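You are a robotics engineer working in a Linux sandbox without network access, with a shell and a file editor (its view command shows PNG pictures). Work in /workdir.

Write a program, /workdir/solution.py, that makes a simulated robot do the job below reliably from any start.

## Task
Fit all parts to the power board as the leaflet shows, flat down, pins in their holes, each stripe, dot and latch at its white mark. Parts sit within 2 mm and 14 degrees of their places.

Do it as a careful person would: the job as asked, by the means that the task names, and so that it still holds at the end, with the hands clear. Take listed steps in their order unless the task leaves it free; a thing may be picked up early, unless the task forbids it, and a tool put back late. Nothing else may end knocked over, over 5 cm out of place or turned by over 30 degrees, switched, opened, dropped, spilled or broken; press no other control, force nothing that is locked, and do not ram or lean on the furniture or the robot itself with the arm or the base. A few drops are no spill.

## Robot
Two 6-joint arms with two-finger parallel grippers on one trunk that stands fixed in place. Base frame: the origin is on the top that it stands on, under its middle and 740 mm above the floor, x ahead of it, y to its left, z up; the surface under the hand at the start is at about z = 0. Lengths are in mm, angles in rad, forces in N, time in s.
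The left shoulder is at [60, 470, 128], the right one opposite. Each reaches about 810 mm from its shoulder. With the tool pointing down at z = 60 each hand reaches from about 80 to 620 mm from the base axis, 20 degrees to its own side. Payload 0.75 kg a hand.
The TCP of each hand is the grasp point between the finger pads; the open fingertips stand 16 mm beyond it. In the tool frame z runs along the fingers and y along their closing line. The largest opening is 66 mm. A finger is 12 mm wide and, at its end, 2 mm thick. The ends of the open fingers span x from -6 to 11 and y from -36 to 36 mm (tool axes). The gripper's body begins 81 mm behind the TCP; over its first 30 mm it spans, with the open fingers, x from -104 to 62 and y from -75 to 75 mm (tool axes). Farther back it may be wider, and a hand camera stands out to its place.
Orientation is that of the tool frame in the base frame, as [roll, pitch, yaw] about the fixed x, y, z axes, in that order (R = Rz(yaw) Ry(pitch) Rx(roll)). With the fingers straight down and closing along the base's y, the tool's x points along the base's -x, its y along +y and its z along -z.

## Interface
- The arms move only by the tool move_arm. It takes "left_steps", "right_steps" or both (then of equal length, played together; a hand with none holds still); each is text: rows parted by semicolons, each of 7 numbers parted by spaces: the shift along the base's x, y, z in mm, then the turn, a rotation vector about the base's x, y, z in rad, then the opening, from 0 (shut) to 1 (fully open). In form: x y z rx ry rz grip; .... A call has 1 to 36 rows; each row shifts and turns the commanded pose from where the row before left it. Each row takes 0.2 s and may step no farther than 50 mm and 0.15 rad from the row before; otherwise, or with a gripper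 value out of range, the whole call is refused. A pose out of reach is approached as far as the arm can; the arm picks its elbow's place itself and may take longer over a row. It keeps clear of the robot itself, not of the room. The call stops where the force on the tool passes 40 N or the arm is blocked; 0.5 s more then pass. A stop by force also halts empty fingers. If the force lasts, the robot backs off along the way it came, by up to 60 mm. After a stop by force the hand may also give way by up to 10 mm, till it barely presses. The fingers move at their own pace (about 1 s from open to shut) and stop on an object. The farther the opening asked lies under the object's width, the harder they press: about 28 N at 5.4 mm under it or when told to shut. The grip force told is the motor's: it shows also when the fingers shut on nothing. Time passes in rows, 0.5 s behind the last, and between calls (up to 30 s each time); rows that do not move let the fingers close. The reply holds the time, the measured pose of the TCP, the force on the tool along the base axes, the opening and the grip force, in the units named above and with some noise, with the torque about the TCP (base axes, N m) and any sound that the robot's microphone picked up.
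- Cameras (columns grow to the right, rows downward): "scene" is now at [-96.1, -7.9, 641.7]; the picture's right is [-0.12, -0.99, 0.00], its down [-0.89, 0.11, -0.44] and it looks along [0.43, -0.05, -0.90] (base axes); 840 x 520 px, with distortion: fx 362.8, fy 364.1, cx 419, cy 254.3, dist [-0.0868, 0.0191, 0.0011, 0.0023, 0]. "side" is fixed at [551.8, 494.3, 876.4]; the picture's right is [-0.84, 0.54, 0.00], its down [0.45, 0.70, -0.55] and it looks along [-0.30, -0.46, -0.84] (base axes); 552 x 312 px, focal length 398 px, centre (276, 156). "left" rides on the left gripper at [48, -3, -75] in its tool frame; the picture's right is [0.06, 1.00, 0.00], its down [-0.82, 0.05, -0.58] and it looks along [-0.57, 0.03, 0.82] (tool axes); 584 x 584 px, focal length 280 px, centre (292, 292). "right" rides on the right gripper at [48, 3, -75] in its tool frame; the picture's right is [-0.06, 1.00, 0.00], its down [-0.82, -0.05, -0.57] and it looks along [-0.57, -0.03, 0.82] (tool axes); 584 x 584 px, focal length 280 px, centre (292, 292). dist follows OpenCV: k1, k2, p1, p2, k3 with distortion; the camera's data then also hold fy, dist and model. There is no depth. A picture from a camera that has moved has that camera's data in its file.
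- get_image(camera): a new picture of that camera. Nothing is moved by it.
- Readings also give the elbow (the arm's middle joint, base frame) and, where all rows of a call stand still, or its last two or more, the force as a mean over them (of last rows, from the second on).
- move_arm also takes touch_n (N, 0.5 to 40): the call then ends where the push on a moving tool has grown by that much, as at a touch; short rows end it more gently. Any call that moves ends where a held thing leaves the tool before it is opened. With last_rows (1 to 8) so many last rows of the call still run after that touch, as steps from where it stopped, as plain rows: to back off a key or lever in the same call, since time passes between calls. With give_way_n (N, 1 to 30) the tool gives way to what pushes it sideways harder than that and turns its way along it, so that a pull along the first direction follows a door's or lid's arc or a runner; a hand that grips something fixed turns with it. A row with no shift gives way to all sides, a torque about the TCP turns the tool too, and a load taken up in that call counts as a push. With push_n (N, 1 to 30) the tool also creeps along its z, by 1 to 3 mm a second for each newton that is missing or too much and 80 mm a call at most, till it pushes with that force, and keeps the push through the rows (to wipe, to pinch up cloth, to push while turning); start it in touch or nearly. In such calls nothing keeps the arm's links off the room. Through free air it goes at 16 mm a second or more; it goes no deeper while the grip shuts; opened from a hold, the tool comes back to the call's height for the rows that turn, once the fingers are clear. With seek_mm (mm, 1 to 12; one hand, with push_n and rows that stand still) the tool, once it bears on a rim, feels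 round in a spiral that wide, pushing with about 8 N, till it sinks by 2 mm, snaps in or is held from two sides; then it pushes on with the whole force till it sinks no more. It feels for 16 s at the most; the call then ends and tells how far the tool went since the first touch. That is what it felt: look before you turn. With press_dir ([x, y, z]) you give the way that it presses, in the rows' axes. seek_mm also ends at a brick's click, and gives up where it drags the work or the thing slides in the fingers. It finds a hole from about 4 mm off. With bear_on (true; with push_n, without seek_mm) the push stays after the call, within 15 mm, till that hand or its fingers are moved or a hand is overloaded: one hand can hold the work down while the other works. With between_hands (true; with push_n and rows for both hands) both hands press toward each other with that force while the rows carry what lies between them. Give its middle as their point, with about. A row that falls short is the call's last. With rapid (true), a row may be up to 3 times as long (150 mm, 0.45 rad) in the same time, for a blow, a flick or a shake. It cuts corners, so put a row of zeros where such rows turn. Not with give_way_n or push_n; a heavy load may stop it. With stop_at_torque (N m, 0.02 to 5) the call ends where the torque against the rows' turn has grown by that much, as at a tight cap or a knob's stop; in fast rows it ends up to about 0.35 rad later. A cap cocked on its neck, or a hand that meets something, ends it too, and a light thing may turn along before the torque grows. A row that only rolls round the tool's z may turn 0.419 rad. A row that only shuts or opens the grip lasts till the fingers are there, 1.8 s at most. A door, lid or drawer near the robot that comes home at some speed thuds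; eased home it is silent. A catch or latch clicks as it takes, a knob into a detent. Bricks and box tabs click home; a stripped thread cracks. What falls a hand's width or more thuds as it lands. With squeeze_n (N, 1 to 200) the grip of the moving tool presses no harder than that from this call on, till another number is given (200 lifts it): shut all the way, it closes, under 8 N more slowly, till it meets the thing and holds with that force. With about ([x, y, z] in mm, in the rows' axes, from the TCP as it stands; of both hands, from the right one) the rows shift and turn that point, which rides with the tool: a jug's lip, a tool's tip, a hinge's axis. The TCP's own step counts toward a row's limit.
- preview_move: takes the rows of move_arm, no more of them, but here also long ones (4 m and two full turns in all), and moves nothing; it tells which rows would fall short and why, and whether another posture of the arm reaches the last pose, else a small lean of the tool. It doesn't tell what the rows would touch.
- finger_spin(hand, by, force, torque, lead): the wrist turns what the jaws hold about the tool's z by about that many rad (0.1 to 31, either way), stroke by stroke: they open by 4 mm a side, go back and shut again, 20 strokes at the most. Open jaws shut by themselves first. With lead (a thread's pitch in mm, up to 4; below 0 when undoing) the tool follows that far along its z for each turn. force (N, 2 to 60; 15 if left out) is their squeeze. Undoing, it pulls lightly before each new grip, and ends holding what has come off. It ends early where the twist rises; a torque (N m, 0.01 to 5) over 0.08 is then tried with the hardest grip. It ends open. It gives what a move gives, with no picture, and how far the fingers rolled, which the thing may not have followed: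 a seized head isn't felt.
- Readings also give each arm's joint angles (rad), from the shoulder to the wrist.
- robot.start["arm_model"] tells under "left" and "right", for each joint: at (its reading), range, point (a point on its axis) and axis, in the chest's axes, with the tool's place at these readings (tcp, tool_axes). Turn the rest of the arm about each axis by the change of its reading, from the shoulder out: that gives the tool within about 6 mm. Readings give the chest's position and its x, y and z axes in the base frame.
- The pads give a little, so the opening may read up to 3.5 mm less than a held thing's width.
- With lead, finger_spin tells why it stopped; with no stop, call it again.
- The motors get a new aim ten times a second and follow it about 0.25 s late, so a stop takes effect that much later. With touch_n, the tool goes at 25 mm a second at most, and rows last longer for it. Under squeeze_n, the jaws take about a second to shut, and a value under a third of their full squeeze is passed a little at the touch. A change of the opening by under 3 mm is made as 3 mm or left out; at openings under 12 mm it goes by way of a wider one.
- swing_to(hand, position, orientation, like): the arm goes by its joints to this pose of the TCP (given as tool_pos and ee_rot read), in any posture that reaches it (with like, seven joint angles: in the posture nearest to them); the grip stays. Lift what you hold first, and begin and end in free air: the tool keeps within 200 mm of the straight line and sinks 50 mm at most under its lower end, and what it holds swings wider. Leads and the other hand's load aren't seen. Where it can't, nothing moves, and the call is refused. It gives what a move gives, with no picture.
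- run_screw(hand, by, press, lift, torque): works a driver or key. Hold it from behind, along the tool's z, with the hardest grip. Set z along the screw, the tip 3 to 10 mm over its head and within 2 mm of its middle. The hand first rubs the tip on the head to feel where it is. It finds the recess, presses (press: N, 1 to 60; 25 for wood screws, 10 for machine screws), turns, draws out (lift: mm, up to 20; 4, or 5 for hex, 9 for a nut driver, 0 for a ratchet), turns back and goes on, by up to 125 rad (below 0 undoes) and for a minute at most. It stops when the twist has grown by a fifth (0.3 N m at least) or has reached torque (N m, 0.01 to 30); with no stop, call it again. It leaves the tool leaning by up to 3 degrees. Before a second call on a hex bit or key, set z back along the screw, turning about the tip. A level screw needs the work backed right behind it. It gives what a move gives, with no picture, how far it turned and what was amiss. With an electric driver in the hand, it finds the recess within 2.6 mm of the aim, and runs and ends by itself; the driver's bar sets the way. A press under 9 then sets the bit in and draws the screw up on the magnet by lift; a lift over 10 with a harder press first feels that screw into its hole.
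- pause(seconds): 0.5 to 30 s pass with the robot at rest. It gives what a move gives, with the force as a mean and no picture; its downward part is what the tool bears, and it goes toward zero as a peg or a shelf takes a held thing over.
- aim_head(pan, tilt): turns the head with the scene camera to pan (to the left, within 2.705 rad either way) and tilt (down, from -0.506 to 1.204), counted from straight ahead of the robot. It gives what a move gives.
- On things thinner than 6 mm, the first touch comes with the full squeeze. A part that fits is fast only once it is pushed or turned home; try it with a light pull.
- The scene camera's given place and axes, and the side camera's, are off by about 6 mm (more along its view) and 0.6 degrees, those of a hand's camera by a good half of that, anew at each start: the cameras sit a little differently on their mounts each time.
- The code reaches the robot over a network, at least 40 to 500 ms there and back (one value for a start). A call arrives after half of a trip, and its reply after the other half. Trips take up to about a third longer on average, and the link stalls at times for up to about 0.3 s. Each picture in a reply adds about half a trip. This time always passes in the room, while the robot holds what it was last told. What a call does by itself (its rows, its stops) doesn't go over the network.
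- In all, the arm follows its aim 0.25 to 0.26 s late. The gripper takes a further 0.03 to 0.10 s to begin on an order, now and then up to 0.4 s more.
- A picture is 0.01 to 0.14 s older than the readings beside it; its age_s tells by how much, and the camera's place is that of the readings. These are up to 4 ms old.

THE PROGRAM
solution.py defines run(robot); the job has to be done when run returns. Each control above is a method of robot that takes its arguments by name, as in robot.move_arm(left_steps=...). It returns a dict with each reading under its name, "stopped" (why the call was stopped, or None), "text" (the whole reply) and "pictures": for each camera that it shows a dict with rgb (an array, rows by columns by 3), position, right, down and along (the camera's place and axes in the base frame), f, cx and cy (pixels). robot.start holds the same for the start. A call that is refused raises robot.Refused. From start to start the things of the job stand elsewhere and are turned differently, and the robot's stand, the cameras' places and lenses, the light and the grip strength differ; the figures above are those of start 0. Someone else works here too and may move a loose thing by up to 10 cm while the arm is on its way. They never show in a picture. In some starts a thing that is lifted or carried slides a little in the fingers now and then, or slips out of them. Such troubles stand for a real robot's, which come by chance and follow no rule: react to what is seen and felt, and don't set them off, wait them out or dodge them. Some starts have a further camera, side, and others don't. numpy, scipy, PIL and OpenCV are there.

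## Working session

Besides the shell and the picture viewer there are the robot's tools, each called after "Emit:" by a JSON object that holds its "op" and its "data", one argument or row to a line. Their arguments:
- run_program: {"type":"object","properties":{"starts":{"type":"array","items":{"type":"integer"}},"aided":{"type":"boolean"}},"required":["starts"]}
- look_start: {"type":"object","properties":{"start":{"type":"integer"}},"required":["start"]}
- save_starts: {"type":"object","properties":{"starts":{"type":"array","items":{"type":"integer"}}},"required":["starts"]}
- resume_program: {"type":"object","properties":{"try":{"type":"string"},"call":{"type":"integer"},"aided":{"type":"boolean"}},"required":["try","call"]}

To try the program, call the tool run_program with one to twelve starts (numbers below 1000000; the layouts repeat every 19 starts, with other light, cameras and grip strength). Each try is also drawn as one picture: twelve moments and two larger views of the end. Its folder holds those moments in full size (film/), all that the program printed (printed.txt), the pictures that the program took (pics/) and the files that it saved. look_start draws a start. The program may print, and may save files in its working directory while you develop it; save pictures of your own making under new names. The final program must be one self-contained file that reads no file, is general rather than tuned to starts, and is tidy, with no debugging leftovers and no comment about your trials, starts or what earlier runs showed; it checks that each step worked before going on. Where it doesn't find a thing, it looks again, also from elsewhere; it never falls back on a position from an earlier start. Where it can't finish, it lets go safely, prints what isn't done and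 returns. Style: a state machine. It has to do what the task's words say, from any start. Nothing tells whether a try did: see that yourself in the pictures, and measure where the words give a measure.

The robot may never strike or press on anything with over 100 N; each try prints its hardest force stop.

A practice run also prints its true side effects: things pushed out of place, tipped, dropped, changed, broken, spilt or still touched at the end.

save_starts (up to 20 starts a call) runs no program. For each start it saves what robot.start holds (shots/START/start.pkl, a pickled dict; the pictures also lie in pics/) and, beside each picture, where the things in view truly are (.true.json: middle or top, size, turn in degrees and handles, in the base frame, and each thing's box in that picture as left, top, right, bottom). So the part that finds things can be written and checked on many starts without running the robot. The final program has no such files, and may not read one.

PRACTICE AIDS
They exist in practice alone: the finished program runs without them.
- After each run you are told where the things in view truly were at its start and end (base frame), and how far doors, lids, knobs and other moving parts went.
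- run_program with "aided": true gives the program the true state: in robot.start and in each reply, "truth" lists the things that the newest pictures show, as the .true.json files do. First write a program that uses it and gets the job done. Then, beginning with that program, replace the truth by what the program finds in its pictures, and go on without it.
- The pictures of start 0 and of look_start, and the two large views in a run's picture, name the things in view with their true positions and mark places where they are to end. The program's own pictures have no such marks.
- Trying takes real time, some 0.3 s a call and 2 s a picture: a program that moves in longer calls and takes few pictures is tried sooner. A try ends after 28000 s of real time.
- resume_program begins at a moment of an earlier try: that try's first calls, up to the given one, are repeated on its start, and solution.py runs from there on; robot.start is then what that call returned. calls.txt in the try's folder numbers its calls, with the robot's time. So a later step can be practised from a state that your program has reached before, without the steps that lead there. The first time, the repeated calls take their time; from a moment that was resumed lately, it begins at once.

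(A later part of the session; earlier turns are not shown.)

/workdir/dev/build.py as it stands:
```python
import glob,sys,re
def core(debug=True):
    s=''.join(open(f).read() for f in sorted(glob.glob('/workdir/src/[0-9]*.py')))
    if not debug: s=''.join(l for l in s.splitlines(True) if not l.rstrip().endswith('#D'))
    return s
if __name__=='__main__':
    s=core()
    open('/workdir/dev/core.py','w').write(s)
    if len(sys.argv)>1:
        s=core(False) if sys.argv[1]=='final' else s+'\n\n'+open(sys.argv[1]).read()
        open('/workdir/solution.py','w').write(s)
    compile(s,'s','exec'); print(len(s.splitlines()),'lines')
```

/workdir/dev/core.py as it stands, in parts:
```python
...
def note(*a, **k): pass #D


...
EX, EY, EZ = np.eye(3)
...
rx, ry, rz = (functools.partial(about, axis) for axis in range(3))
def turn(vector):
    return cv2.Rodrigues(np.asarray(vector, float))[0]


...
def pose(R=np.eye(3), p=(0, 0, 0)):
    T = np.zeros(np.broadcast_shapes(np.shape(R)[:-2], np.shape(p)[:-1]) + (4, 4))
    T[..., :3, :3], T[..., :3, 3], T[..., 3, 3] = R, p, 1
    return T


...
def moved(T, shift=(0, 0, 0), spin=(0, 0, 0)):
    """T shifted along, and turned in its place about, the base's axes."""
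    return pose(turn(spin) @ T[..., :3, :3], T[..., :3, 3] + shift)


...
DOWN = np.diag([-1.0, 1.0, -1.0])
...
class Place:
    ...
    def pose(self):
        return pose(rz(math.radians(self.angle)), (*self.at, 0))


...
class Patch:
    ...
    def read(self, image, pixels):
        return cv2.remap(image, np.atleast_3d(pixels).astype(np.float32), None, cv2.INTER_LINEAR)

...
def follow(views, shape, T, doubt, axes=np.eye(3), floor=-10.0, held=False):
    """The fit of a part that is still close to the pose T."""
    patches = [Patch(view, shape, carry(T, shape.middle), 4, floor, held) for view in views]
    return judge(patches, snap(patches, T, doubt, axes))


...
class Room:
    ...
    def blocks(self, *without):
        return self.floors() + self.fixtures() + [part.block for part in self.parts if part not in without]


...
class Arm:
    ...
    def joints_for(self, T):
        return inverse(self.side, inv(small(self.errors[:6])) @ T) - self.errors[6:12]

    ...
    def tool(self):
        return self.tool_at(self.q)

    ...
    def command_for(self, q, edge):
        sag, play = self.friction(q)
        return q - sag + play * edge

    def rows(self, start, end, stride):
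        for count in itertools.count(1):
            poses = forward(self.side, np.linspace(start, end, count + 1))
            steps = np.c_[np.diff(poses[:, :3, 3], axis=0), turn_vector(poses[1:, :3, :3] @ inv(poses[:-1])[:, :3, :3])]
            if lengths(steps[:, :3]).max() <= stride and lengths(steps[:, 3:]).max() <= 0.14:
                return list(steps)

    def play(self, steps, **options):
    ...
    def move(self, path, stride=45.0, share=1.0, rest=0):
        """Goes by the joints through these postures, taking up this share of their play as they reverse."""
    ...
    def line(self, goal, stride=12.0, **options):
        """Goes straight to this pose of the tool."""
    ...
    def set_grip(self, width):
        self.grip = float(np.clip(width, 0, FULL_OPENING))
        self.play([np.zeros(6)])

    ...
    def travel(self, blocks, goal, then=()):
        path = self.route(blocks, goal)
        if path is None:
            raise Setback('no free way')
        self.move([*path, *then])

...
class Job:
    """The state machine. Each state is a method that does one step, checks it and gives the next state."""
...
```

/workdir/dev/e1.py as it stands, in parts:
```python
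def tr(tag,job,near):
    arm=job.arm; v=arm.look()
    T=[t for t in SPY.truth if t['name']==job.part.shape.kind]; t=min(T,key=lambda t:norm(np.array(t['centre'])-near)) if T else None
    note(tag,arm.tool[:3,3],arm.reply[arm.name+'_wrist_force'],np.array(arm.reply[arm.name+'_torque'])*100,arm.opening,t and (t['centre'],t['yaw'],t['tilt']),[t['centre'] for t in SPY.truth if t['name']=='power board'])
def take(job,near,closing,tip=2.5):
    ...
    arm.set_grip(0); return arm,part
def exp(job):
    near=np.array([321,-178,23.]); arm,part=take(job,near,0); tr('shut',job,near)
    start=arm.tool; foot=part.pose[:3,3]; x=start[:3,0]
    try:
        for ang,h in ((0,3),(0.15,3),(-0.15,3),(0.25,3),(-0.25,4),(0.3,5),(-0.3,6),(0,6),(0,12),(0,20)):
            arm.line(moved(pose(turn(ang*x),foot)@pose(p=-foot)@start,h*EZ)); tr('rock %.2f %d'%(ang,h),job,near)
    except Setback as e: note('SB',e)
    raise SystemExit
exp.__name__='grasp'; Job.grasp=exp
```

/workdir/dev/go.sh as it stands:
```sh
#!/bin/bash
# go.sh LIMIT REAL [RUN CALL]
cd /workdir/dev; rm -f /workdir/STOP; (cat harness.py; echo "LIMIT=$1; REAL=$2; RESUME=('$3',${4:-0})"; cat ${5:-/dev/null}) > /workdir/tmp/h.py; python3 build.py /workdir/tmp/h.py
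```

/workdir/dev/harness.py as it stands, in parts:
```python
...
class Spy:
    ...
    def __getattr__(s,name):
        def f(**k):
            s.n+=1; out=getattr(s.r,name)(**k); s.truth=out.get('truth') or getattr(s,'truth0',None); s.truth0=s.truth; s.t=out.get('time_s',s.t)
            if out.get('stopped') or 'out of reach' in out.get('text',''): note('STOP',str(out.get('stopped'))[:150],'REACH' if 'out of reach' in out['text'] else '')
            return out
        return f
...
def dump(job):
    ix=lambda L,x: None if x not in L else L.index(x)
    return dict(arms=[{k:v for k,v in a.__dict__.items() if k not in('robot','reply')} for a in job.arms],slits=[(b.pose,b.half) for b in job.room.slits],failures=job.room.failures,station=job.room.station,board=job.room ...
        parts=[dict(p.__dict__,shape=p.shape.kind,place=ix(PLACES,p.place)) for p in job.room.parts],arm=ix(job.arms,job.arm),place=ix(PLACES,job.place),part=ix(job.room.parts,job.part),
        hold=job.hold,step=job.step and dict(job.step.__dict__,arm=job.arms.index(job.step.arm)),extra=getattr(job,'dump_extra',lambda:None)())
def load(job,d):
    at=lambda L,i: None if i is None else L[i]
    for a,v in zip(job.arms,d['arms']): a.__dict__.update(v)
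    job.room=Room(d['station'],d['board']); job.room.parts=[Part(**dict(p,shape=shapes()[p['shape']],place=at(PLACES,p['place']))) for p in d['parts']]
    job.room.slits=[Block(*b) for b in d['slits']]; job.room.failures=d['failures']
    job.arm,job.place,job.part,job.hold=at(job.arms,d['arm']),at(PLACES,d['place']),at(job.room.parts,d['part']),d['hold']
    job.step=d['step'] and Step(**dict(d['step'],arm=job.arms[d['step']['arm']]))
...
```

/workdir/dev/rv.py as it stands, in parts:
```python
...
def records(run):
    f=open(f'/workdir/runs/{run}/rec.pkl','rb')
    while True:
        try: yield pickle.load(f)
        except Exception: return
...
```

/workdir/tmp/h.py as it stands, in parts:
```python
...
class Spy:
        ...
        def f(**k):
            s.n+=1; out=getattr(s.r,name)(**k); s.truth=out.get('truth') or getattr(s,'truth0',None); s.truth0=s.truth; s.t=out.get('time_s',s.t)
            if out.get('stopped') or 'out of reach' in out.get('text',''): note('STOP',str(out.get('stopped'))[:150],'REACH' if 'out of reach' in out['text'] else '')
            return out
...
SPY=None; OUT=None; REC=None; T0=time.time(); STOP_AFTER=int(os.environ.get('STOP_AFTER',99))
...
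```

```bash
cd /workdir/dev
python3 - <<'E'
s=open('e1.py').read()
s=s[:s.index('def exp(job)')]+'''def exp(job):
    near=np.array([318,-269,19.]); arm,part=take(job,near,np.radians(79),2.0); tr('shut',job,near)
    start=arm.tool; foot=part.pose[:3,3]; x=start[:3,0]
    try:
        arm.line(moved(start,7*EZ)); tr('pull',job,near)
        for k in range(4):
            arm.take(SPY.pause(seconds=30)); tr('wait',job,near)
        arm.line(start); arm.set_grip(25); tr('open',job,near); arm.line(moved(start,40*EZ)); tr('up',job,near)
    except Setback as e: note('SB',e); arm.set_grip(25); arm.line(moved(start,40*EZ))
    near=np.array([321,-178,23.]); arm,part=take(job,near,0,2.5); tr('shut',job,near)
    start=arm.tool; foot=part.pose[:3,3]-2*EZ; x=start[:3,0]
    try:
        for k,ang in enumerate((0.25,0.3,0.35,0.4,0.4,0.4)):
            path=[moved(pose(turn(a*x),foot)@pose(p=-foot)@start,(4+0.5*k)*EZ) for a in (ang,-ang)*3+(0,)]
            arm.move(arm.joints_for(np.array(path)),share=0); tr('rock %.2f'%(ang),job,near)
        arm.line(moved(start,20*EZ)); tr('up',job,near)
    except Setback as e: note('SB',e)
    raise SystemExit
exp.__name__='grasp'; Job.grasp=exp
'''
open('e1.py','w').write(s)
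E
./go.sh 17 1500 015_start2 104 e1.py
```

```text
2293 lines
```

Emit:
{"op": "resume_program", "data": {
  "try": "015_start2",
  "call": 104,
  "aided": true
}}

```text
start 2: the program ran to its end; ended at 420 s after 56 calls; force stops 0; side effects: pb small b is still touched; picture: runs/018_start2/film.png
truly, at the start (base frame, mm): power board middle [360.0, 10.0, 19.0], turned -90.0 degrees; mains connector middle [204.0, 296.0, 8.0], turned -104.0 degrees; output connector middle [318.0, -269.0, 19.0], turned -11.0 degrees; backlight connector middle [188.0, -274.0, 5.0], turned -131.0 degrees; relay middle [270.0, 191.0, 20.0], turned 0.0 degrees; drum choke middle [218.0, 148.0, 14.0], turned 170.0 degrees; film capacitor middle [240.0, 16.0, 14.0], turned 80.0 degrees; film capacitor middle [355.0, 299.0, 22.0], turned 0.0 degrees; line choke middle [355.0, 245.0, 23.0], turned -90.0 degrees; small transformer middle [388.0, 197.0, 21.0], turned -90.0 degrees; large transformer middle [488.0, 194.0, 24.0], turned 108.0 degrees; small capacitor middle [209.0, -346.0, 7.0], turned -77.0 degrees; small capacitor middle [321.0, -178.0, 23.0], turned 0.0 degrees; small capacitor middle [355.0, -225.0, 22.0], turned 0.0 degrees; small capacitor middle [506.0, -316.0, 13.0], turned -175.0 degrees; heat sink middle [466.0, 361.0, 9.0], turned -24.0 degrees
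truly, at the end (base frame, mm): power board middle [360.0, 8.0, 19.0], turned -90.0 degrees; mains connector middle [309.0, 108.0, 28.0], turned -90.0 degrees; output connector middle [317.0, -271.0, 20.0], turned -11.0 degrees; backlight connector middle [188.0, -274.0, 5.0], turned -131.0 degrees; relay middle [270.0, 190.0, 20.0], turned 0.0 degrees; drum choke middle [215.0, 147.0, 15.0], turned 170.0 degrees; film capacitor middle [240.0, 15.0, 14.0], turned 80.0 degrees; film capacitor middle [355.0, 297.0, 22.0], turned 0.0 degrees; line choke middle [355.0, 243.0, 23.0], turned -90.0 degrees; small transformer middle [388.0, 196.0, 21.0], turned -90.0 degrees; large transformer middle [488.0, 192.0, 24.0], turned 108.0 degrees; small capacitor middle [209.0, -346.0, 7.0], turned -77.0 degrees; small capacitor middle [320.0, -177.0, 47.0], turned 0.0 degrees; small capacitor middle [354.0, -227.0, 22.0], turned 0.0 degrees; heat sink middle [466.0, 361.0, 9.0], turned -24.0 degrees; heat sink middle [485.0, 53.0, 17.0], turned 95.0 degrees
fitted 1 setbacks 0 cpu 5
```

```bash
cd /workdir; cat runs/018_start2/out.txt | cut -c1-230
```

```text
104 == grasp CN2 t=184 cpu=2 real=2
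110 examined output connector q 4.0 last 3.7 tilt 1 [ 314.  -269.4   20.7] moved [0.1 0.2 0.1] 2
116 shut [ 311.6 -267.7   31.1] [0.7 1.  3.3] [ 2.  0. -5.] 11.2 ([318.0, -269.0, 19.0], -11.0, 0) [[360.0, 10.0, 19.0]]
118 pull [ 310.3 -268.2   32.2] [  2.2   7.3 -20.2] [ 16. -30.   0.] 11.2 ([317.0, -269.0, 19.0], -11.0, 1) [[359.0, 10.0, 19.0]]
120 wait [ 310.6 -268.4   36.2] [  1.7   3.8 -16. ] [3. 2. 0.] 11.2 ([317.0, -270.0, 23.0], -11.0, 1) [[359.0, 9.0, 21.0]]
122 wait [ 310.8 -268.7   37.2] [  0.    2.1 -16.3] [ 5.  2. -1.] 11.2 ([318.0, -270.0, 25.0], -11.0, 1) [[360.0, 9.0, 21.0]]
124 wait [ 311.2 -269.    37.9] [  0.4   1.  -14.6] [ 1.  6. -3.] 11.2 ([318.0, -270.0, 25.0], -11.0, 1) [[360.0, 9.0, 21.0]]
126 wait [ 311.2 -269.2   38.2] [  0.3   1.1 -15.2] [2. 2. 0.] 11.2 ([318.0, -271.0, 25.0], -11.0, 1) [[360.0, 9.0, 21.0]]
129 open [ 310.7 -269.3   32.8] [-1.7 -1.5 -1.1] [ 12. -17.   1.] 25.2 ([317.0, -271.0, 20.0], -11.0, 1) [[360.0, 8.0, 19.0]]
131 up [ 312.  -265.    69.7] [ 0.3  0.5 -5.7] [ 10. -22.   4.] 25.2 ([317.0, -271.0, 20.0], -11.0, 1) [[360.0, 8.0, 19.0]]
137 examined small capacitor q 2.9 last 3.8 tilt 1 [ 316.3 -178.3   24.2] moved [-0.1 -1.2 -0.3] 4
143 shut [ 316.  -176.5   31.6] [1.7 1.6 8.7] [-21.  12.  -2.] 11.7 ([320.0, -179.0, 23.0], 0.0, 0) [[360.0, 8.0, 19.0]]
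145 rock 0.25 [ 316.9 -177.7   30.2] [5.1 3.4 8.5] [-9. 36.  2.] 12.1 ([321.0, -179.0, 23.0], 0.0, 5) [[360.0, 8.0, 19.0]]
147 rock 0.30 [ 317.2 -178.9   30.3] [5.9 2.6 6.7] [-14.  31.  -3.] 12.1 ([322.0, -179.0, 24.0], 0.0, 5) [[360.0, 8.0, 19.0]]
149 rock 0.35 [ 313.9 -175.7   29.9] [5.3 3.3 5.2] [-13.  13.   2.] 11.2 ([318.0, -173.0, 26.0], -1.0, 12) [[360.0, 8.0, 19.0]]
152 rock 0.40 [ 314.9 -178.4   29.8] [5.9 4.5 3. ] [-10.  10.  -4.] 11.2 ([319.0, -176.0, 27.0], -1.0, 17) [[360.0, 8.0, 19.0]]
155 rock 0.40 [ 315.9 -178.4   29.9] [6.5 3.9 2. ] [-13.   8.  -1.] 11.2 ([320.0, -176.0, 27.0], 0.0, 19) [[360.0, 8.0, 19.0]]
158 rock 0.40 [ 313.5 -175.4   29.9] [ 6.5  6.3 -0.7] [-5.  9.  1.] 11.2 ([318.0, -174.0, 27.0], -1.0, 20) [[360.0, 8.0, 19.0]]
160 up [ 316.2 -179.    50.3] [-0.8 -0.6 -5.5] [ 14. -12.  -2.] 11.2 ([320.0, -177.0, 47.0], 0.0, 20) [[360.0, 8.0, 19.0]]
```

```bash
cd /workdir/dev
python3 - <<'E'
s=open('e1.py').read()
s=s.replace("    note(tag,","    f=follow([v],job.part.shape,job.part.pose,(1,1,1,.05,.05,.05),floor=14,held=arm.grip==0); job.part.pose=f.pose\n    note(tag,'r%.0f'%(time.time()-T0),'q%.1f z%.2f'%(f.quality,f.pose[2,3]),np.degrees(f.pose[:2,2]),")
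s=s[:s.index('def exp(job)')]+'''def lever(job,near,closing,tip,plan):
    near=np.array(near,float); arm,part=take(job,near,closing,tip); tr('shut',job,near)
    start=arm.tool; foot=part.pose[:3,3]-2*EZ; x=start[:3,0]
    try:
        for a,h,n in plan:
            arm.line(moved(pose(turn(a*x),foot)@pose(p=-foot)@start,h*EZ)); tr('tilt %.2f'%a,job,near)
            for k in range(n): arm.take(SPY.pause(seconds=30)); tr('wait',job,near)
        arm.line(start)
    except Setback as e: note('SB',e)
    arm.set_grip(36); tr('open',job,near); arm.line(moved(start,40*EZ)); tr('up',job,near)
def exp(job):
    lever(job,[318,-269,19],np.radians(79),2.0,[(0.25,0,2),(-0.25,0,2),(0.3,0,2)])
    lever(job,[388,197,21],0,2.0,[(0.2,1,2),(-0.2,1,2)])
    raise SystemExit
exp.__name__='grasp'; Job.grasp=exp
'''
open('e1.py','w').write(s)
E
./go.sh 17 1500 015_start2 104 e1.py
```

```text
2290 lines
```

Emit:
{"op": "resume_program", "data": {
  "try": "015_start2",
  "call": 104,
  "aided": true
}}

```text
start 2: the program ran to its end; ended at 570 s after 65 calls; force stops 0; side effects: none; picture: runs/019_start2/film.png
truly, at the start (base frame, mm): power board middle [360.0, 10.0, 19.0], turned -90.0 degrees; mains connector middle [204.0, 296.0, 8.0], turned -104.0 degrees; output connector middle [318.0, -269.0, 19.0], turned -11.0 degrees; backlight connector middle [188.0, -274.0, 5.0], turned -131.0 degrees; relay middle [270.0, 191.0, 20.0], turned 0.0 degrees; drum choke middle [218.0, 148.0, 14.0], turned 170.0 degrees; film capacitor middle [240.0, 16.0, 14.0], turned 80.0 degrees; film capacitor middle [355.0, 299.0, 22.0], turned 0.0 degrees; line choke middle [355.0, 245.0, 23.0], turned -90.0 degrees; small transformer middle [388.0, 197.0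, 21.0], turned -90.0 degrees; large transformer middle [488.0, 194.0, 24.0], turned 108.0 degrees; small capacitor middle [209.0, -346.0, 7.0], turned -77.0 degrees; small capacitor middle [321.0, -178.0, 23.0], turned 0.0 degrees; small capacitor middle [355.0, -225.0, 22.0], turned 0.0 degrees; small capacitor middle [506.0, -316.0, 13.0], turned -175.0 degrees; heat sink middle [466.0, 361.0, 9.0], turned -24.0 degrees
truly, at the end (base frame, mm): power board middle [361.0, 9.0, 19.0], turned -90.0 degrees; mains connector middle [310.0, 109.0, 28.0], turned -90.0 degrees; output connector middle [319.0, -270.0, 20.0], turned -11.0 degrees; backlight connector middle [188.0, -274.0, 5.0], turned -131.0 degrees; relay middle [270.0, 190.0, 20.0], turned 0.0 degrees; drum choke middle [218.0, 148.0, 14.0], turned 171.0 degrees; film capacitor middle [241.0, 15.0, 14.0], turned 80.0 degrees; film capacitor middle [355.0, 298.0, 22.0], turned 0.0 degrees; line choke middle [355.0, 244.0, 23.0], turned -90.0 degrees; small transformer middle [388.0, 197.0, 21.0], turned -90.0 degrees; large transformer middle [489.0, 194.0, 24.0], turned 108.0 degrees; small capacitor middle [209.0, -346.0, 7.0], turned -77.0 degrees; small capacitor middle [322.0, -178.0, 23.0], turned 0.0 degrees; small capacitor middle [356.0, -225.0, 22.0], turned 0.0 degrees; small capacitor middle [507.0, -332.0, 7.0], turned -175.0 degrees; heat sink middle [466.0, 361.0, 9.0], turned -24.0 degrees
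fitted 1 setbacks 0 cpu 4
```

```bash
cd /workdir; cat runs/019_start2/out.txt | cut -c1-230
```

```text
104 == grasp CN2 t=184 cpu=2 real=2
110 examined output connector q 3.9 last 3.7 tilt 1 [ 314.  -269.4   20.6] moved [0.2 0.1 0. ] 2
116 shut r25 q4.1 z13.45 [0.  0.3] [ 311.2 -267.7   31.1] [2.6 1.1 3.7] [3. 2. 1.] 11.2 ([318.0, -269.0, 19.0], -11.0, 0) [[360.0, 10.0, 19.0]]
118 tilt 0.25 r31 q3.8 z13.29 [-0.4 -2.7] [ 310.5 -271.    32. ] [ 9.1 12.9 -5.5] [-30.  20.   6.] 13.0 ([318.0, -270.0, 19.0], -11.0, 4) [[360.0, 10.0, 19.0]]
120 wait r103 q3.2 z13.56 [ 2.  -2.8] [ 309.5 -271.9   32.9] [ 5.3 10.5 -9.9] [-14.  -1.   2.] 13.0 ([317.0, -270.0, 19.0], -11.0, 4) [[360.0, 9.0, 19.0]]
122 wait r164 q3.2 z13.68 [ 2.3 -3.5] [ 308.9 -272.7   33.3] [ 2.3  7.8 -9.7] [-9. -2.  0.] 12.8 ([317.0, -271.0, 19.0], -11.0, 5) [[359.0, 8.0, 19.0]]
124 tilt -0.25 r171 q3.6 z13.45 [-0. -2.] [ 310.9 -266.1   31.2] [-14.2 -12.2  12.8] [50. -6.  4.] 11.9 ([317.0, -270.0, 19.0], -11.0, 5) [[359.0, 9.0, 19.0]]
126 wait r253 q3.6 z12.88 [-1.  -1.9] [ 312.2 -265.7   31.2] [-9.6 -8.5 13. ] [22.  8.  1.] 11.9 ([318.0, -270.0, 19.0], -11.0, 4) [[360.0, 9.0, 19.0]]
128 wait r340 q3.6 z12.43 [-0.9 -2.5] [ 313.4 -265.4   31.2] [-8.2 -6.6 12.2] [16.  9.  1.] 11.9 ([319.0, -269.0, 19.0], -11.0, 4) [[361.0, 10.0, 19.0]]
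130 tilt 0.30 r349 q3.7 z12.86 [-1.5 -3.9] [ 311.6 -271.9   31.7] [2.2 1.5 7.5] [-57.  43.   6.] 13.5 ([319.0, -270.0, 19.0], -11.0, 5) [[361.0, 10.0, 19.0]]
132 wait r425 q3.7 z13.22 [-2.  -4.2] [ 311.5 -271.8   31.7] [-0.5  2.   0.4] [-32.   8.   2.] 13.7 ([319.0, -270.0, 20.0], -11.0, 5) [[361.0, 10.0, 19.0]]
134 wait r502 q3.6 z13.42 [-2.3 -4.4] [ 311.6 -272.    31.7] [-0.7  2.  -0.7] [-25.   6.  -4.] 13.7 ([319.0, -270.0, 20.0], -11.0, 5) [[361.0, 9.0, 19.0]]
137 open r511 q4.7 z13.54 [-2.  -2.4] [ 313.  -268.3   30.4] [-0.7 -0.6 -1. ] [ 10. -16.   0.] 36.2 ([319.0, -270.0, 20.0], -11.0, 2) [[361.0, 10.0, 19.0]]
139 up r513 q4.7 z13.63 [-2.2 -2. ] [ 308.2 -268.6   68.7] [ 0.1 -0.2 -5.2] [ 18. -11.   0.] 36.2 ([319.0, -270.0, 20.0], -11.0, 2) [[361.0, 10.0, 19.0]]
146 examined small transformer q 3.9 last 3.5 tilt 0 [383.4 197.8  23.9] moved [ 0.4 -0.9  0.2] 1
152 shut r540 q3.8 z14.91 [-0.2 -0.7] [383.6 194.7  32.8] [ 0.8 -1.6  8.3] [20. 15.  2.] 19.1 ([388.0, 197.0, 21.0], -90.0, 0) [[361.0, 10.0, 19.0]]
154 tilt 0.20 r545 q4.1 z14.99 [ 0.7 -0.7] [386.1 194.6  33.6] [-12.4   7.6   0.9] [  4. -44.  10.] 20.5 ([389.0, 197.0, 21.0], -90.0, 0) [[361.0, 9.0, 19.0]]
156 wait r603 q4.0 z15.00 [ 2.3 -0.8] [387.  194.4  33.8] [-4.5  4.1  5.6] [11. 10.  2.] 20.3 ([390.0, 197.0, 21.0], -90.0, 2) [[361.0, 9.0, 19.0]]
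158 wait r661 q3.9 z15.12 [ 3.  -0.7] [387.5 194.3  34. ] [-2.6  2.7  4.6] [10.  3.  3.] 20.2 ([390.0, 196.0, 21.0], -90.0, 3) [[362.0, 9.0, 19.0]]
160 tilt -0.20 r667 q3.5 z14.89 [ 3.  -0.6] [382.4 194.5  34.8] [11.5 -8.4 -3.5] [11. 39.  6.] 20.9 ([390.0, 196.0, 21.0], -90.0, 2) [[362.0, 9.0, 19.0]]
162 wait r727 q2.2 z15.02 [ 3.1 -2.6] [380.6 195.   35.8] [ 5.5 -4.  -7. ] [-10.   0.  -3.] 20.0 ([389.0, 197.0, 21.0], -90.0, 2) [[361.0, 9.0, 19.0]]
164 wait r792 q2.0 z15.06 [ 3.3 -4. ] [379.7 195.3  36.5] [ 4.1 -3.3 -6.9] [-11.  -5.  -3.] 19.6 ([388.0, 197.0, 21.0], -90.0, 4) [[361.0, 9.0, 19.0]]
167 open r800 q2.6 z15.12 [ 3.7 -5. ] [382.8 195.2  30.7] [-7.1  5.2  0.4] [ -3. -15.  -1.] 36.4 ([388.0, 197.0, 21.0], -90.0, 4) [[361.0, 9.0, 19.0]]
169 up r802 q2.9 z14.95 [ 3.9 -2.5] [387.4 194.2  72.6] [ 0.2 -0.1 -5. ] [-12. -16.  -2.] 36.4 ([388.0, 197.0, 21.0], -90.0, 4) [[361.0, 9.0, 19.0]]
```

```bash
cd /workdir/dev; export PYTHONPATH=.:$PYTHONPATH
python3 rv.py 018_start2 full 116 118 126; ls ../runs/018_start2/pics | head -30
```

```text
128_right.json
128_right.png
130_right.json
130_right.png
132_right.json
132_right.png
135_right.json
135_right.png
141_right.json
141_right.png
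144_right.json
144_right.png
147_right.json
147_right.png
150_right.json
150_right.png
153_right.json
153_right.png
156_right.json
156_right.png
159_right.json
159_right.png
161_right.json
161_right.png
163_right.json
163_right.png
165_right.json
165_right.png
168_right.json
168_right.png
```

View /workdir/tmp/a.png

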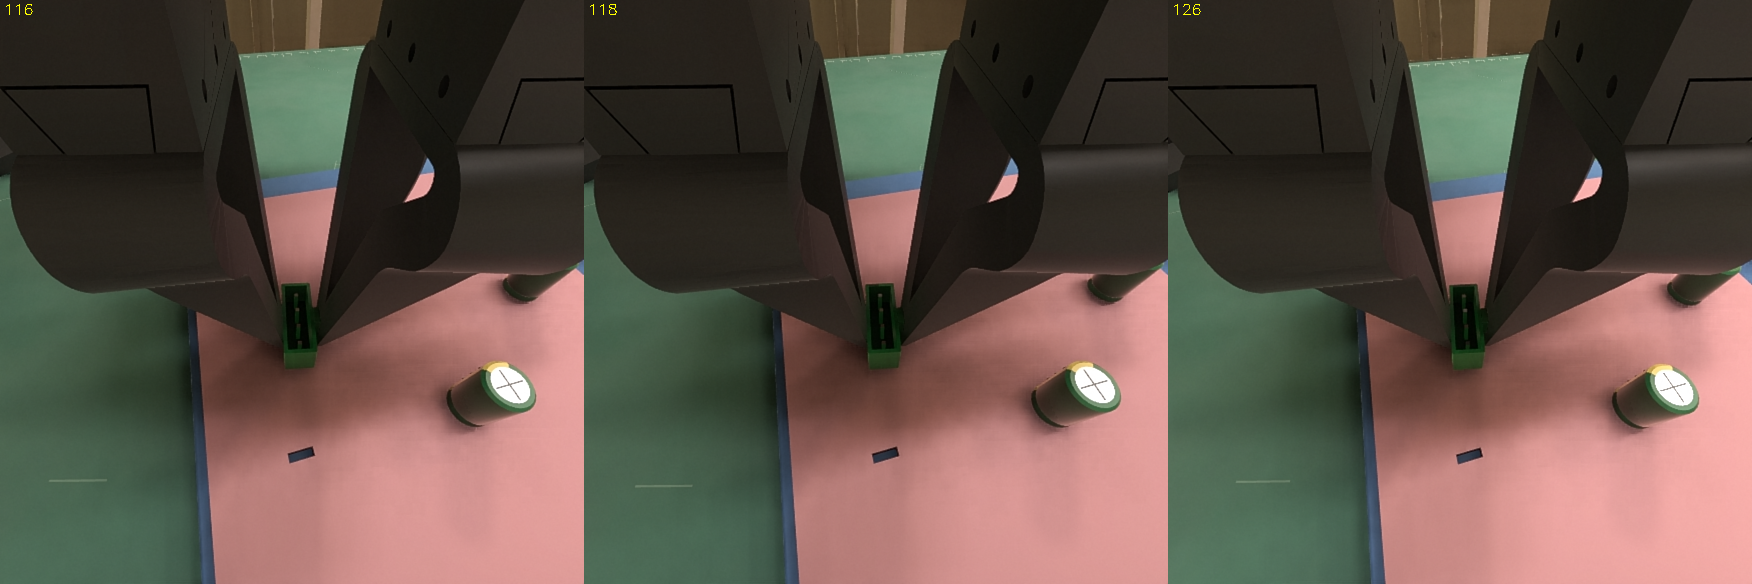

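```bash
cd /workdir/dev
python3 - <<'E'
s=open('harness.py').read()
s=s.replace("s.t=out.get('time_s',s.t)\n","s.t=out.get('time_s',s.t)\n            if REC and 'left_tool_pos' in out: pickle.dump(('call',s.n,name,k,{a:b for a,b in out.items() if a not in('pictures','text','truth')}),REC)\n")
open('harness.py','w').write(s)
s=open('e1.py').read()
s=s[:s.index('def lever(')]+'''def exp(job):
    rng=np.random.default_rng(1); arm=job.arm
    for p in ((200,-330,120),(330,-200,100),(420,-30,100)):
        arm.travel(job.room.blocks(),arm.joints_for(pose(rz(0.8)@DOWN,p)))
        for k in range(10):
            aim=arm.command_for(arm.q,arm.edge); d=rng.normal(0,1,6)*(0.008,0.025,0.015,0.012,0.012,0.012)
            arm.play(arm.rows(aim,aim+d,10)); note('dq',d*1000)
    arm.edge=np.zeros(6)
    near=np.array([321,-178,23.]); arm,part=take(job,near,1.0,2.5); tr('shut',job,near)
    start=arm.tool; arm.line(moved(start,7*EZ)); tr('pull',job,near)
    for k in range(25):
        arm.take(SPY.pause(seconds=15)); load=-np.array(arm.reply['right_wrist_force']); rise=arm.tool[2,3]-start[2,3]
        tr('wait rise %.1f'%rise,job,near)
        if rise>8 and load[2]<7: break
        arm.play([np.r_[0.4*(12*EZ-load),0,0,0]])
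    raise SystemExit
exp.__name__='grasp'; Job.grasp=exp
'''
open('e1.py','w').write(s)
E
./go.sh 17 1500 015_start2 104 e1.py
```

```text
2293 lines
```

Emit:
{"op": "resume_program", "data": {
  "try": "015_start2",
  "call": 104,
  "aided": true
}}

```text
start 2: the program ran to its end; ended at 533 s after 134 calls; force stops 0; side effects: pb small b is still touched; picture: runs/020_start2/film.png
truly, at the start (base frame, mm): power board middle [360.0, 10.0, 19.0], turned -90.0 degrees; mains connector middle [204.0, 296.0, 8.0], turned -104.0 degrees; output connector middle [318.0, -269.0, 19.0], turned -11.0 degrees; backlight connector middle [188.0, -274.0, 5.0], turned -131.0 degrees; relay middle [270.0, 191.0, 20.0], turned 0.0 degrees; drum choke middle [218.0, 148.0, 14.0], turned 170.0 degrees; film capacitor middle [240.0, 16.0, 14.0], turned 80.0 degrees; film capacitor middle [355.0, 299.0, 22.0], turned 0.0 degrees; line choke middle [355.0, 245.0, 23.0], turned -90.0 degrees; small transformer middle [388.0, 197.0, 21.0], turned -90.0 degrees; large transformer middle [488.0, 194.0, 24.0], turned 108.0 degrees; small capacitor middle [209.0, -346.0, 7.0], turned -77.0 degrees; small capacitor middle [321.0, -178.0, 23.0], turned 0.0 degrees; small capacitor middle [355.0, -225.0, 22.0], turned 0.0 degrees; small capacitor middle [506.0, -316.0, 13.0], turned -175.0 degrees; heat sink middle [466.0, 361.0, 9.0], turned -24.0 degrees
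truly, at the end (base frame, mm): power board middle [360.0, 10.0, 19.0], turned -90.0 degrees; mains connector middle [310.0, 110.0, 28.0], turned -90.0 degrees; output connector middle [318.0, -269.0, 19.0], turned -11.0 degrees; backlight connector middle [188.0, -274.0, 5.0], turned -131.0 degrees; relay middle [270.0, 191.0, 20.0], turned 0.0 degrees; drum choke middle [218.0, 149.0, 14.0], turned 170.0 degrees; film capacitor middle [240.0, 16.0, 14.0], turned 80.0 degrees; film capacitor middle [355.0, 299.0, 22.0], turned 0.0 degrees; line choke middle [355.0, 245.0, 23.0], turned -90.0 degrees; small transformer middle [388.0, 198.0, 21.0], turned -90.0 degrees; large transformer middle [488.0, 194.0, 24.0], turned 108.0 degrees; small capacitor middle [209.0, -346.0, 7.0], turned -77.0 degrees; small capacitor middle [322.0, -177.0, 28.0], turned 0.0 degrees; small capacitor middle [355.0, -225.0, 22.0], turned 0.0 degrees; heat sink middle [466.0, 361.0, 9.0], turned -24.0 degrees; heat sink middle [486.0, 55.0, 17.0], turned 95.0 degrees
fitted 1 setbacks 12 cpu 7
```

```bash
cd /workdir; grep -v " dq " runs/020_start2/out.txt | cut -c1-200
```

```text
104 == grasp CN2 t=184 cpu=2 real=2
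105 STOP stopped in row 17 (right hand): the arm was blocked (upper arm on something outside); the commanded pose is now the measured one 
105 SETBACK grasp stopped in row 17 (right hand): the arm was blocked (upper arm on something outside); the commanded pose is now the measured one
105 == recover CN2 t=190 cpu=2 real=8
106 STOP stopped in row 5 (right hand): the arm was blocked (upper arm on something outside); the commanded pose is now the measured one 
106 SETBACK recover stopped in row 5 (right hand): the arm was blocked (upper arm on something outside); the commanded pose is now the measured one
106 == recover CN2 t=192 cpu=2 real=11
107 == choose CN2 t=194 cpu=2 real=12
107 == examine CN2 t=194 cpu=2 real=12
113 examined output connector q 4.0 last 4.2 tilt 0 [ 313.9 -269.3   20.4] moved [ 0.   0.2 -0.3] 2
113 == grasp CN2 t=203 cpu=2 real=27
120 STOP stopped in row 2 (right hand): the arm was blocked (upper arm on something outside); the commanded pose is now the measured one 
120 SETBACK grasp stopped in row 2 (right hand): the arm was blocked (upper arm on something outside); the commanded pose is now the measured one
120 == recover CN2 t=214 cpu=2 real=41
121 == choose CN2 t=216 cpu=2 real=42
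121 == examine CN2 t=216 cpu=2 real=42
127 examined output connector q 4.0 last 4.4 tilt 1 [ 313.8 -269.4   20.3] moved [-0.1 -0.1 -0. ] 0
127 == grasp CN2 t=225 cpu=3 real=56
128 STOP stopped in row 21 (right hand): the arm was blocked (upper arm on something outside); the commanded pose is now the measured one 
128 SETBACK grasp stopped in row 21 (right hand): the arm was blocked (upper arm on something outside); the commanded pose is now the measured one
128 == recover CN2 t=231 cpu=3 real=60
129 STOP stopped in row 5 (right hand): the arm was blocked (upper arm on something outside); the commanded pose is now the measured one 
129 SETBACK recover stopped in row 5 (right hand): the arm was blocked (upper arm on something outside); the commanded pose is now the measured one
129 == recover CN2 t=234 cpu=3 real=63
130 == choose CN2 t=235 cpu=3 real=65
130 == examine CN2 t=235 cpu=3 real=65
136 examined output connector q 4.2 last 4.3 tilt 1 [ 314.1 -269.6   20.2] moved [ 0.3 -0.1 -0.2] 0
136 == grasp CN2 t=247 cpu=3 real=80
137 STOP stopped in row 12 (right hand): the arm was blocked (upper arm on something outside); the commanded pose is now the measured one 
137 SETBACK grasp stopped in row 12 (right hand): the arm was blocked (upper arm on something outside); the commanded pose is now the measured one
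137 == recover CN2 t=252 cpu=3 real=83
138 STOP stopped in row 5 (right hand): the arm was blocked (upper arm on something outside); the commanded pose is now the measured one 
138 SETBACK recover stopped in row 5 (right hand): the arm was blocked (upper arm on something outside); the commanded pose is now the measured one
138 == recover CN2 t=254 cpu=3 real=84
139 STOP stopped in row 5 (right hand): the arm was blocked (upper arm on something outside); the commanded pose is now the measured one 
139 SETBACK recover stopped in row 5 (right hand): the arm was blocked (upper arm on something outside); the commanded pose is now the measured one
139 == recover CN2 t=256 cpu=3 real=86
140 == choose CN2 t=258 cpu=3 real=88
140 == examine CN2 t=258 cpu=3 real=88
146 examined output connector q 3.9 last 4.0 tilt 0 [ 313.9 -269.3   20.5] moved [-0.2  0.3  0.4] 1
146 == grasp CN2 t=271 cpu=4 real=101
147 STOP stopped in row 10 (right hand): the arm was blocked (upper arm on something outside); the commanded pose is now the measured one 
147 SETBACK grasp stopped in row 10 (right hand): the arm was blocked (upper arm on something outside); the commanded pose is now the measured one
147 == recover CN2 t=275 cpu=4 real=104
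148 STOP stopped in row 5 (right hand): the arm was blocked (upper arm on something outside); the commanded pose is now the measured one 
148 SETBACK recover stopped in row 5 (right hand): the arm was blocked (upper arm on something outside); the commanded pose is now the measured one
148 == recover CN2 t=277 cpu=4 real=106
149 == choose CN2 t=279 cpu=4 real=107
149 == examine CN3 t=279 cpu=4 real=107
155 examined backlight connector q 4.8 last 4.6 tilt 71 [ 185.1 -274.     6.8] moved [0.2 0.1 0.2] 2
155 == grasp CN3 t=289 cpu=4 real=118
157 STOP stopped in row 1 (right hand): the arm was blocked (upper arm on something outside); the commanded pose is now the measured one 
157 SETBACK grasp stopped in row 1 (right hand): the arm was blocked (upper arm on something outside); the commanded pose is now the measured one
157 == recover CN3 t=294 cpu=4 real=123
158 STOP stopped in row 5 (right hand): the arm was blocked (upper arm on something outside); the commanded pose is now the measured one 
158 SETBACK recover stopped in row 5 (right hand): the arm was blocked (upper arm on something outside); the commanded pose is now the measured one
158 == recover CN3 t=296 cpu=4 real=125
159 == choose CN3 t=298 cpu=4 real=126
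159 == examine CN3 t=298 cpu=4 real=126
165 examined backlight connector q 4.4 last 4.5 tilt 69 [ 185.2 -274.1    6.7] moved [ 0.1 -0.1 -0.2] 2
165 == grasp CN3 t=313 cpu=5 real=142
204 examined small capacitor q 3.1 last 2.6 tilt 0 [ 316.6 -176.9   24.4] moved [ 0.2  0.1 -0.2] 3
210 shut r200 q2.9 z13.26 [1.2 0.7] [ 315.2 -175.4   30.1] [-4.6 -6.4  5.5] [ 6. -8. -1.] 11.9 ([321.0, -178.0, 23.0], 0.0, 1) [[360.0, 10.0, 19.0]]
212 pull r205 q3.1 z13.13 [1.2 0.6] [ 315.1 -175.4   31.7] [  0.9   2.5 -17.4] [ 29. -24.   4.] 11.9 ([321.0, -178.0, 23.0], 0.0, 1) [[360.0, 10.0, 19.0]]
214 wait rise 3.8 r247 q3.1 z13.16 [1.6 0.3] [ 315.1 -175.3   34.1] [  2.9   1.7 -14.2] [15. -9.  3.] 11.9 ([321.0, -178.0, 23.0], 0.0, 1) [[360.0, 10.0, 19.0]]
217 wait rise 5.1 r289 q3.1 z13.26 [1.8 0.3] [ 315.3 -175.1   34.9] [ -1.5  -1.1 -13.9] [ 6. -2.  1.] 11.9 ([321.0, -178.0, 24.0], 0.0, 2) [[360.0, 10.0, 19.0]]
220 wait rise 5.6 r327 q3.2 z13.53 [1.6 0.1] [ 315.1 -175.    35.4] [  2.    0.6 -11. ] [-6.  5. -3.] 11.9 ([321.0, -178.0, 24.0], 0.0, 2) [[360.0, 10.0, 19.0]]
223 wait rise 5.9 r371 q3.2 z13.74 [ 1.5 -0. ] [ 315.1 -175.1   35.8] [  1.1  -1.3 -11. ] [-1.  5.  0.] 11.9 ([321.0, -178.0, 24.0], 0.0, 1) [[360.0, 10.0, 19.0]]
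226 wait rise 6.3 r411 q3.2 z13.94 [ 1.5 -0.1] [ 315.2 -175.    36.2] [ -1.1  -2.3 -11.9] [ 5. -2.  3.] 11.9 ([321.0, -178.0, 25.0], 0.0, 2) [[360.0, 10.0, 19.0]]
229 wait rise 6.1 r447 q3.1 z14.10 [ 1.7 -0.1] [ 315.3 -175.    36.4] [  0.7   2.  -10.1] [-5.  2.  2.] 11.9 ([321.0, -178.0, 25.0], 0.0, 1) [[360.0, 10.0, 19.0]]
232 wait rise 6.6 r488 q3.1 z14.37 [ 1.5 -0.2] [ 315.4 -174.9   36.9] [ -1.8   0.8 -10.7] [2. 0. 1.] 11.9 ([321.0, -178.0, 25.0], 0.0, 1) [[360.0, 10.0, 19.0]]
235 wait rise 7.2 r529 q3.1 z14.89 [ 1.2 -0.1] [ 315.1 -174.9   37.6] [ -0.4  -1.4 -11.9] [ 7.  0. -5.] 11.9 ([321.0, -177.0, 26.0], 0.0, 1) [[360.0, 10.0, 19.0]]
238 wait rise 8.8 r571 q3.1 z14.95 [ 3.5 -1.2] [ 316.1 -174.8   39.2] [ 2.   1.5 -3.4] [-3. -2.  0.] 11.9 ([322.0, -177.0, 28.0], -1.0, 3) [[360.0, 10.0, 19.0]]
```

```bash
cd /workdir/dev; export PYTHONPATH=.:$PYTHONPATH
cat > ../tmp/k1.py <<'E'
from rv import *
R=list(records('020_start2')); C=[r for r in R if r[0]=='call']
st=[r for r in R if r[0]=='state'][0][4]
print(st['station'][:3,3], st['arms'][1]['errors'][6:12]*57.3)
for r in C:
    if r[4].get('stopped') or r[1] in (114,115,116,117,118,119,156,166): print(r[1],r[4]['right_joint angles'],r[4]['right_elbow'],r[4]['right_tool_pos'],r[4]['right_wrist_force'],bool(r[4].get('stopped')))
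E
python3 ../tmp/k1.py
```

```text
[356.  11.   0.] [-0.25  0.    0.21  1.38  0.44 -1.45]
105 [0.796, -0.421, 0.0, 2.361, -0.031, 1.225, 0.145] [12.0, -519.0, 426.1] [209.0, -326.4, 118.4] [-1.1, -2.8, -3.4] True
106 [0.796, -0.421, 0.0, 2.26, -0.031, 1.353, 0.145] [12.0, -519.0, 426.1] [212.4, -323.5, 147.3] [2.0, 2.0, 2.8] True
114 [0.78, -0.426, 0.0, 2.395, -0.023, 1.203, -0.005] [11.0, -519.1, 426.0] [206.0, -331.7, 110.0] [13.2, 14.6, -6.3] False
115 [0.782, -0.415, 0.0, 2.396, -0.031, 1.213, 0.0] [13.1, -516.9, 427.0] [205.0, -334.3, 107.5] [0.7, -1.5, 2.2] False
116 [0.778, -0.401, 0.0, 2.396, -0.033, 1.213, 0.0] [16.1, -514.2, 427.0] [204.7, -335.6, 104.6] [-1.2, 0.3, 2.5] False
117 [0.775, -0.4, 0.0, 2.398, -0.03, 1.215, 0.0] [16.0, -513.0, 428.0] [204.2, -336.0, 104.1] [-0.8, 0.5, 2.1] False
118 [0.766, -0.4, 0.0, 2.398, -0.028, 1.225, 0.003] [15.1, -512.9, 428.1] [204.0, -338.7, 104.1] [0.2, -0.1, -1.6] False
119 [0.744, -0.428, 0.0, 2.398, -0.031, 1.23, 0.012] [8.1, -518.1, 426.2] [207.2, -342.8, 109.7] [0.1, 1.9, -4.2] False
120 [0.744, -0.435, 0.0, 2.398, -0.017, 1.237, 0.023] [6.9, -518.8, 425.0] [204.9, -341.5, 111.1] [1.6, 1.5, 0.4] True
128 [0.771, -0.428, 0.0, 2.365, -0.016, 1.222, 0.136] [10.1, -518.9, 426.0] [210.2, -327.9, 118.3] [-0.7, -1.0, -2.6] True
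129 [0.771, -0.426, 0.0, 2.258, -0.016, 1.374, 0.136] [10.1, -518.9, 426.0] [210.6, -328.0, 148.9] [0.3, 0.8, 0.5] True
137 [0.787, -0.422, 0.0, 2.356, -0.03, 1.23, 0.051] [11.0, -519.1, 426.1] [210.3, -327.1, 120.1] [-1.7, -2.2, -4.0] True
138 [0.787, -0.422, 0.0, 2.253, -0.031, 1.368, 0.054] [11.0, -519.1, 426.1] [212.7, -325.7, 149.8] [1.6, 1.4, 0.9] True
139 [0.787, -0.422, 0.0, 2.135, -0.031, 1.525, 0.056] [12.0, -518.9, 426.1] [212.0, -326.2, 185.0] [-0.5, 0.1, 0.2] True
147 [0.799, -0.421, 0.0, 2.379, -0.024, 1.215, 0.03] [12.9, -519.1, 426.0] [205.2, -327.4, 113.0] [1.3, 2.1, -3.8] True
148 [0.799, -0.419, 0.0, 2.255, -0.037, 1.36, 0.082] [12.9, -519.1, 426.0] [212.2, -323.4, 148.5] [1.4, 1.7, 3.5] True
156 [0.798, -0.422, 0.0, 2.389, -0.028, 1.203, 0.014] [12.0, -519.0, 426.0] [205.2, -328.7, 110.4] [11.3, 15.9, -3.6] False
157 [0.796, -0.421, 0.0, 2.391, -0.026, 1.203, 0.009] [12.0, -519.0, 426.0] [205.0, -329.2, 110.0] [1.2, 0.7, 1.4] True
158 [0.796, -0.421, 0.0, 2.29, -0.021, 1.36, -0.002] [12.0, -519.0, 426.0] [204.0, -328.9, 139.2] [3.7, 3.7, -0.5] True
166 [0.794, -0.422, 0.0, 2.395, -0.026, 1.208, 0.007] [11.8, -519.0, 426.1] [203.7, -330.7, 109.3] [14.3, 18.8, -7.4] False
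```

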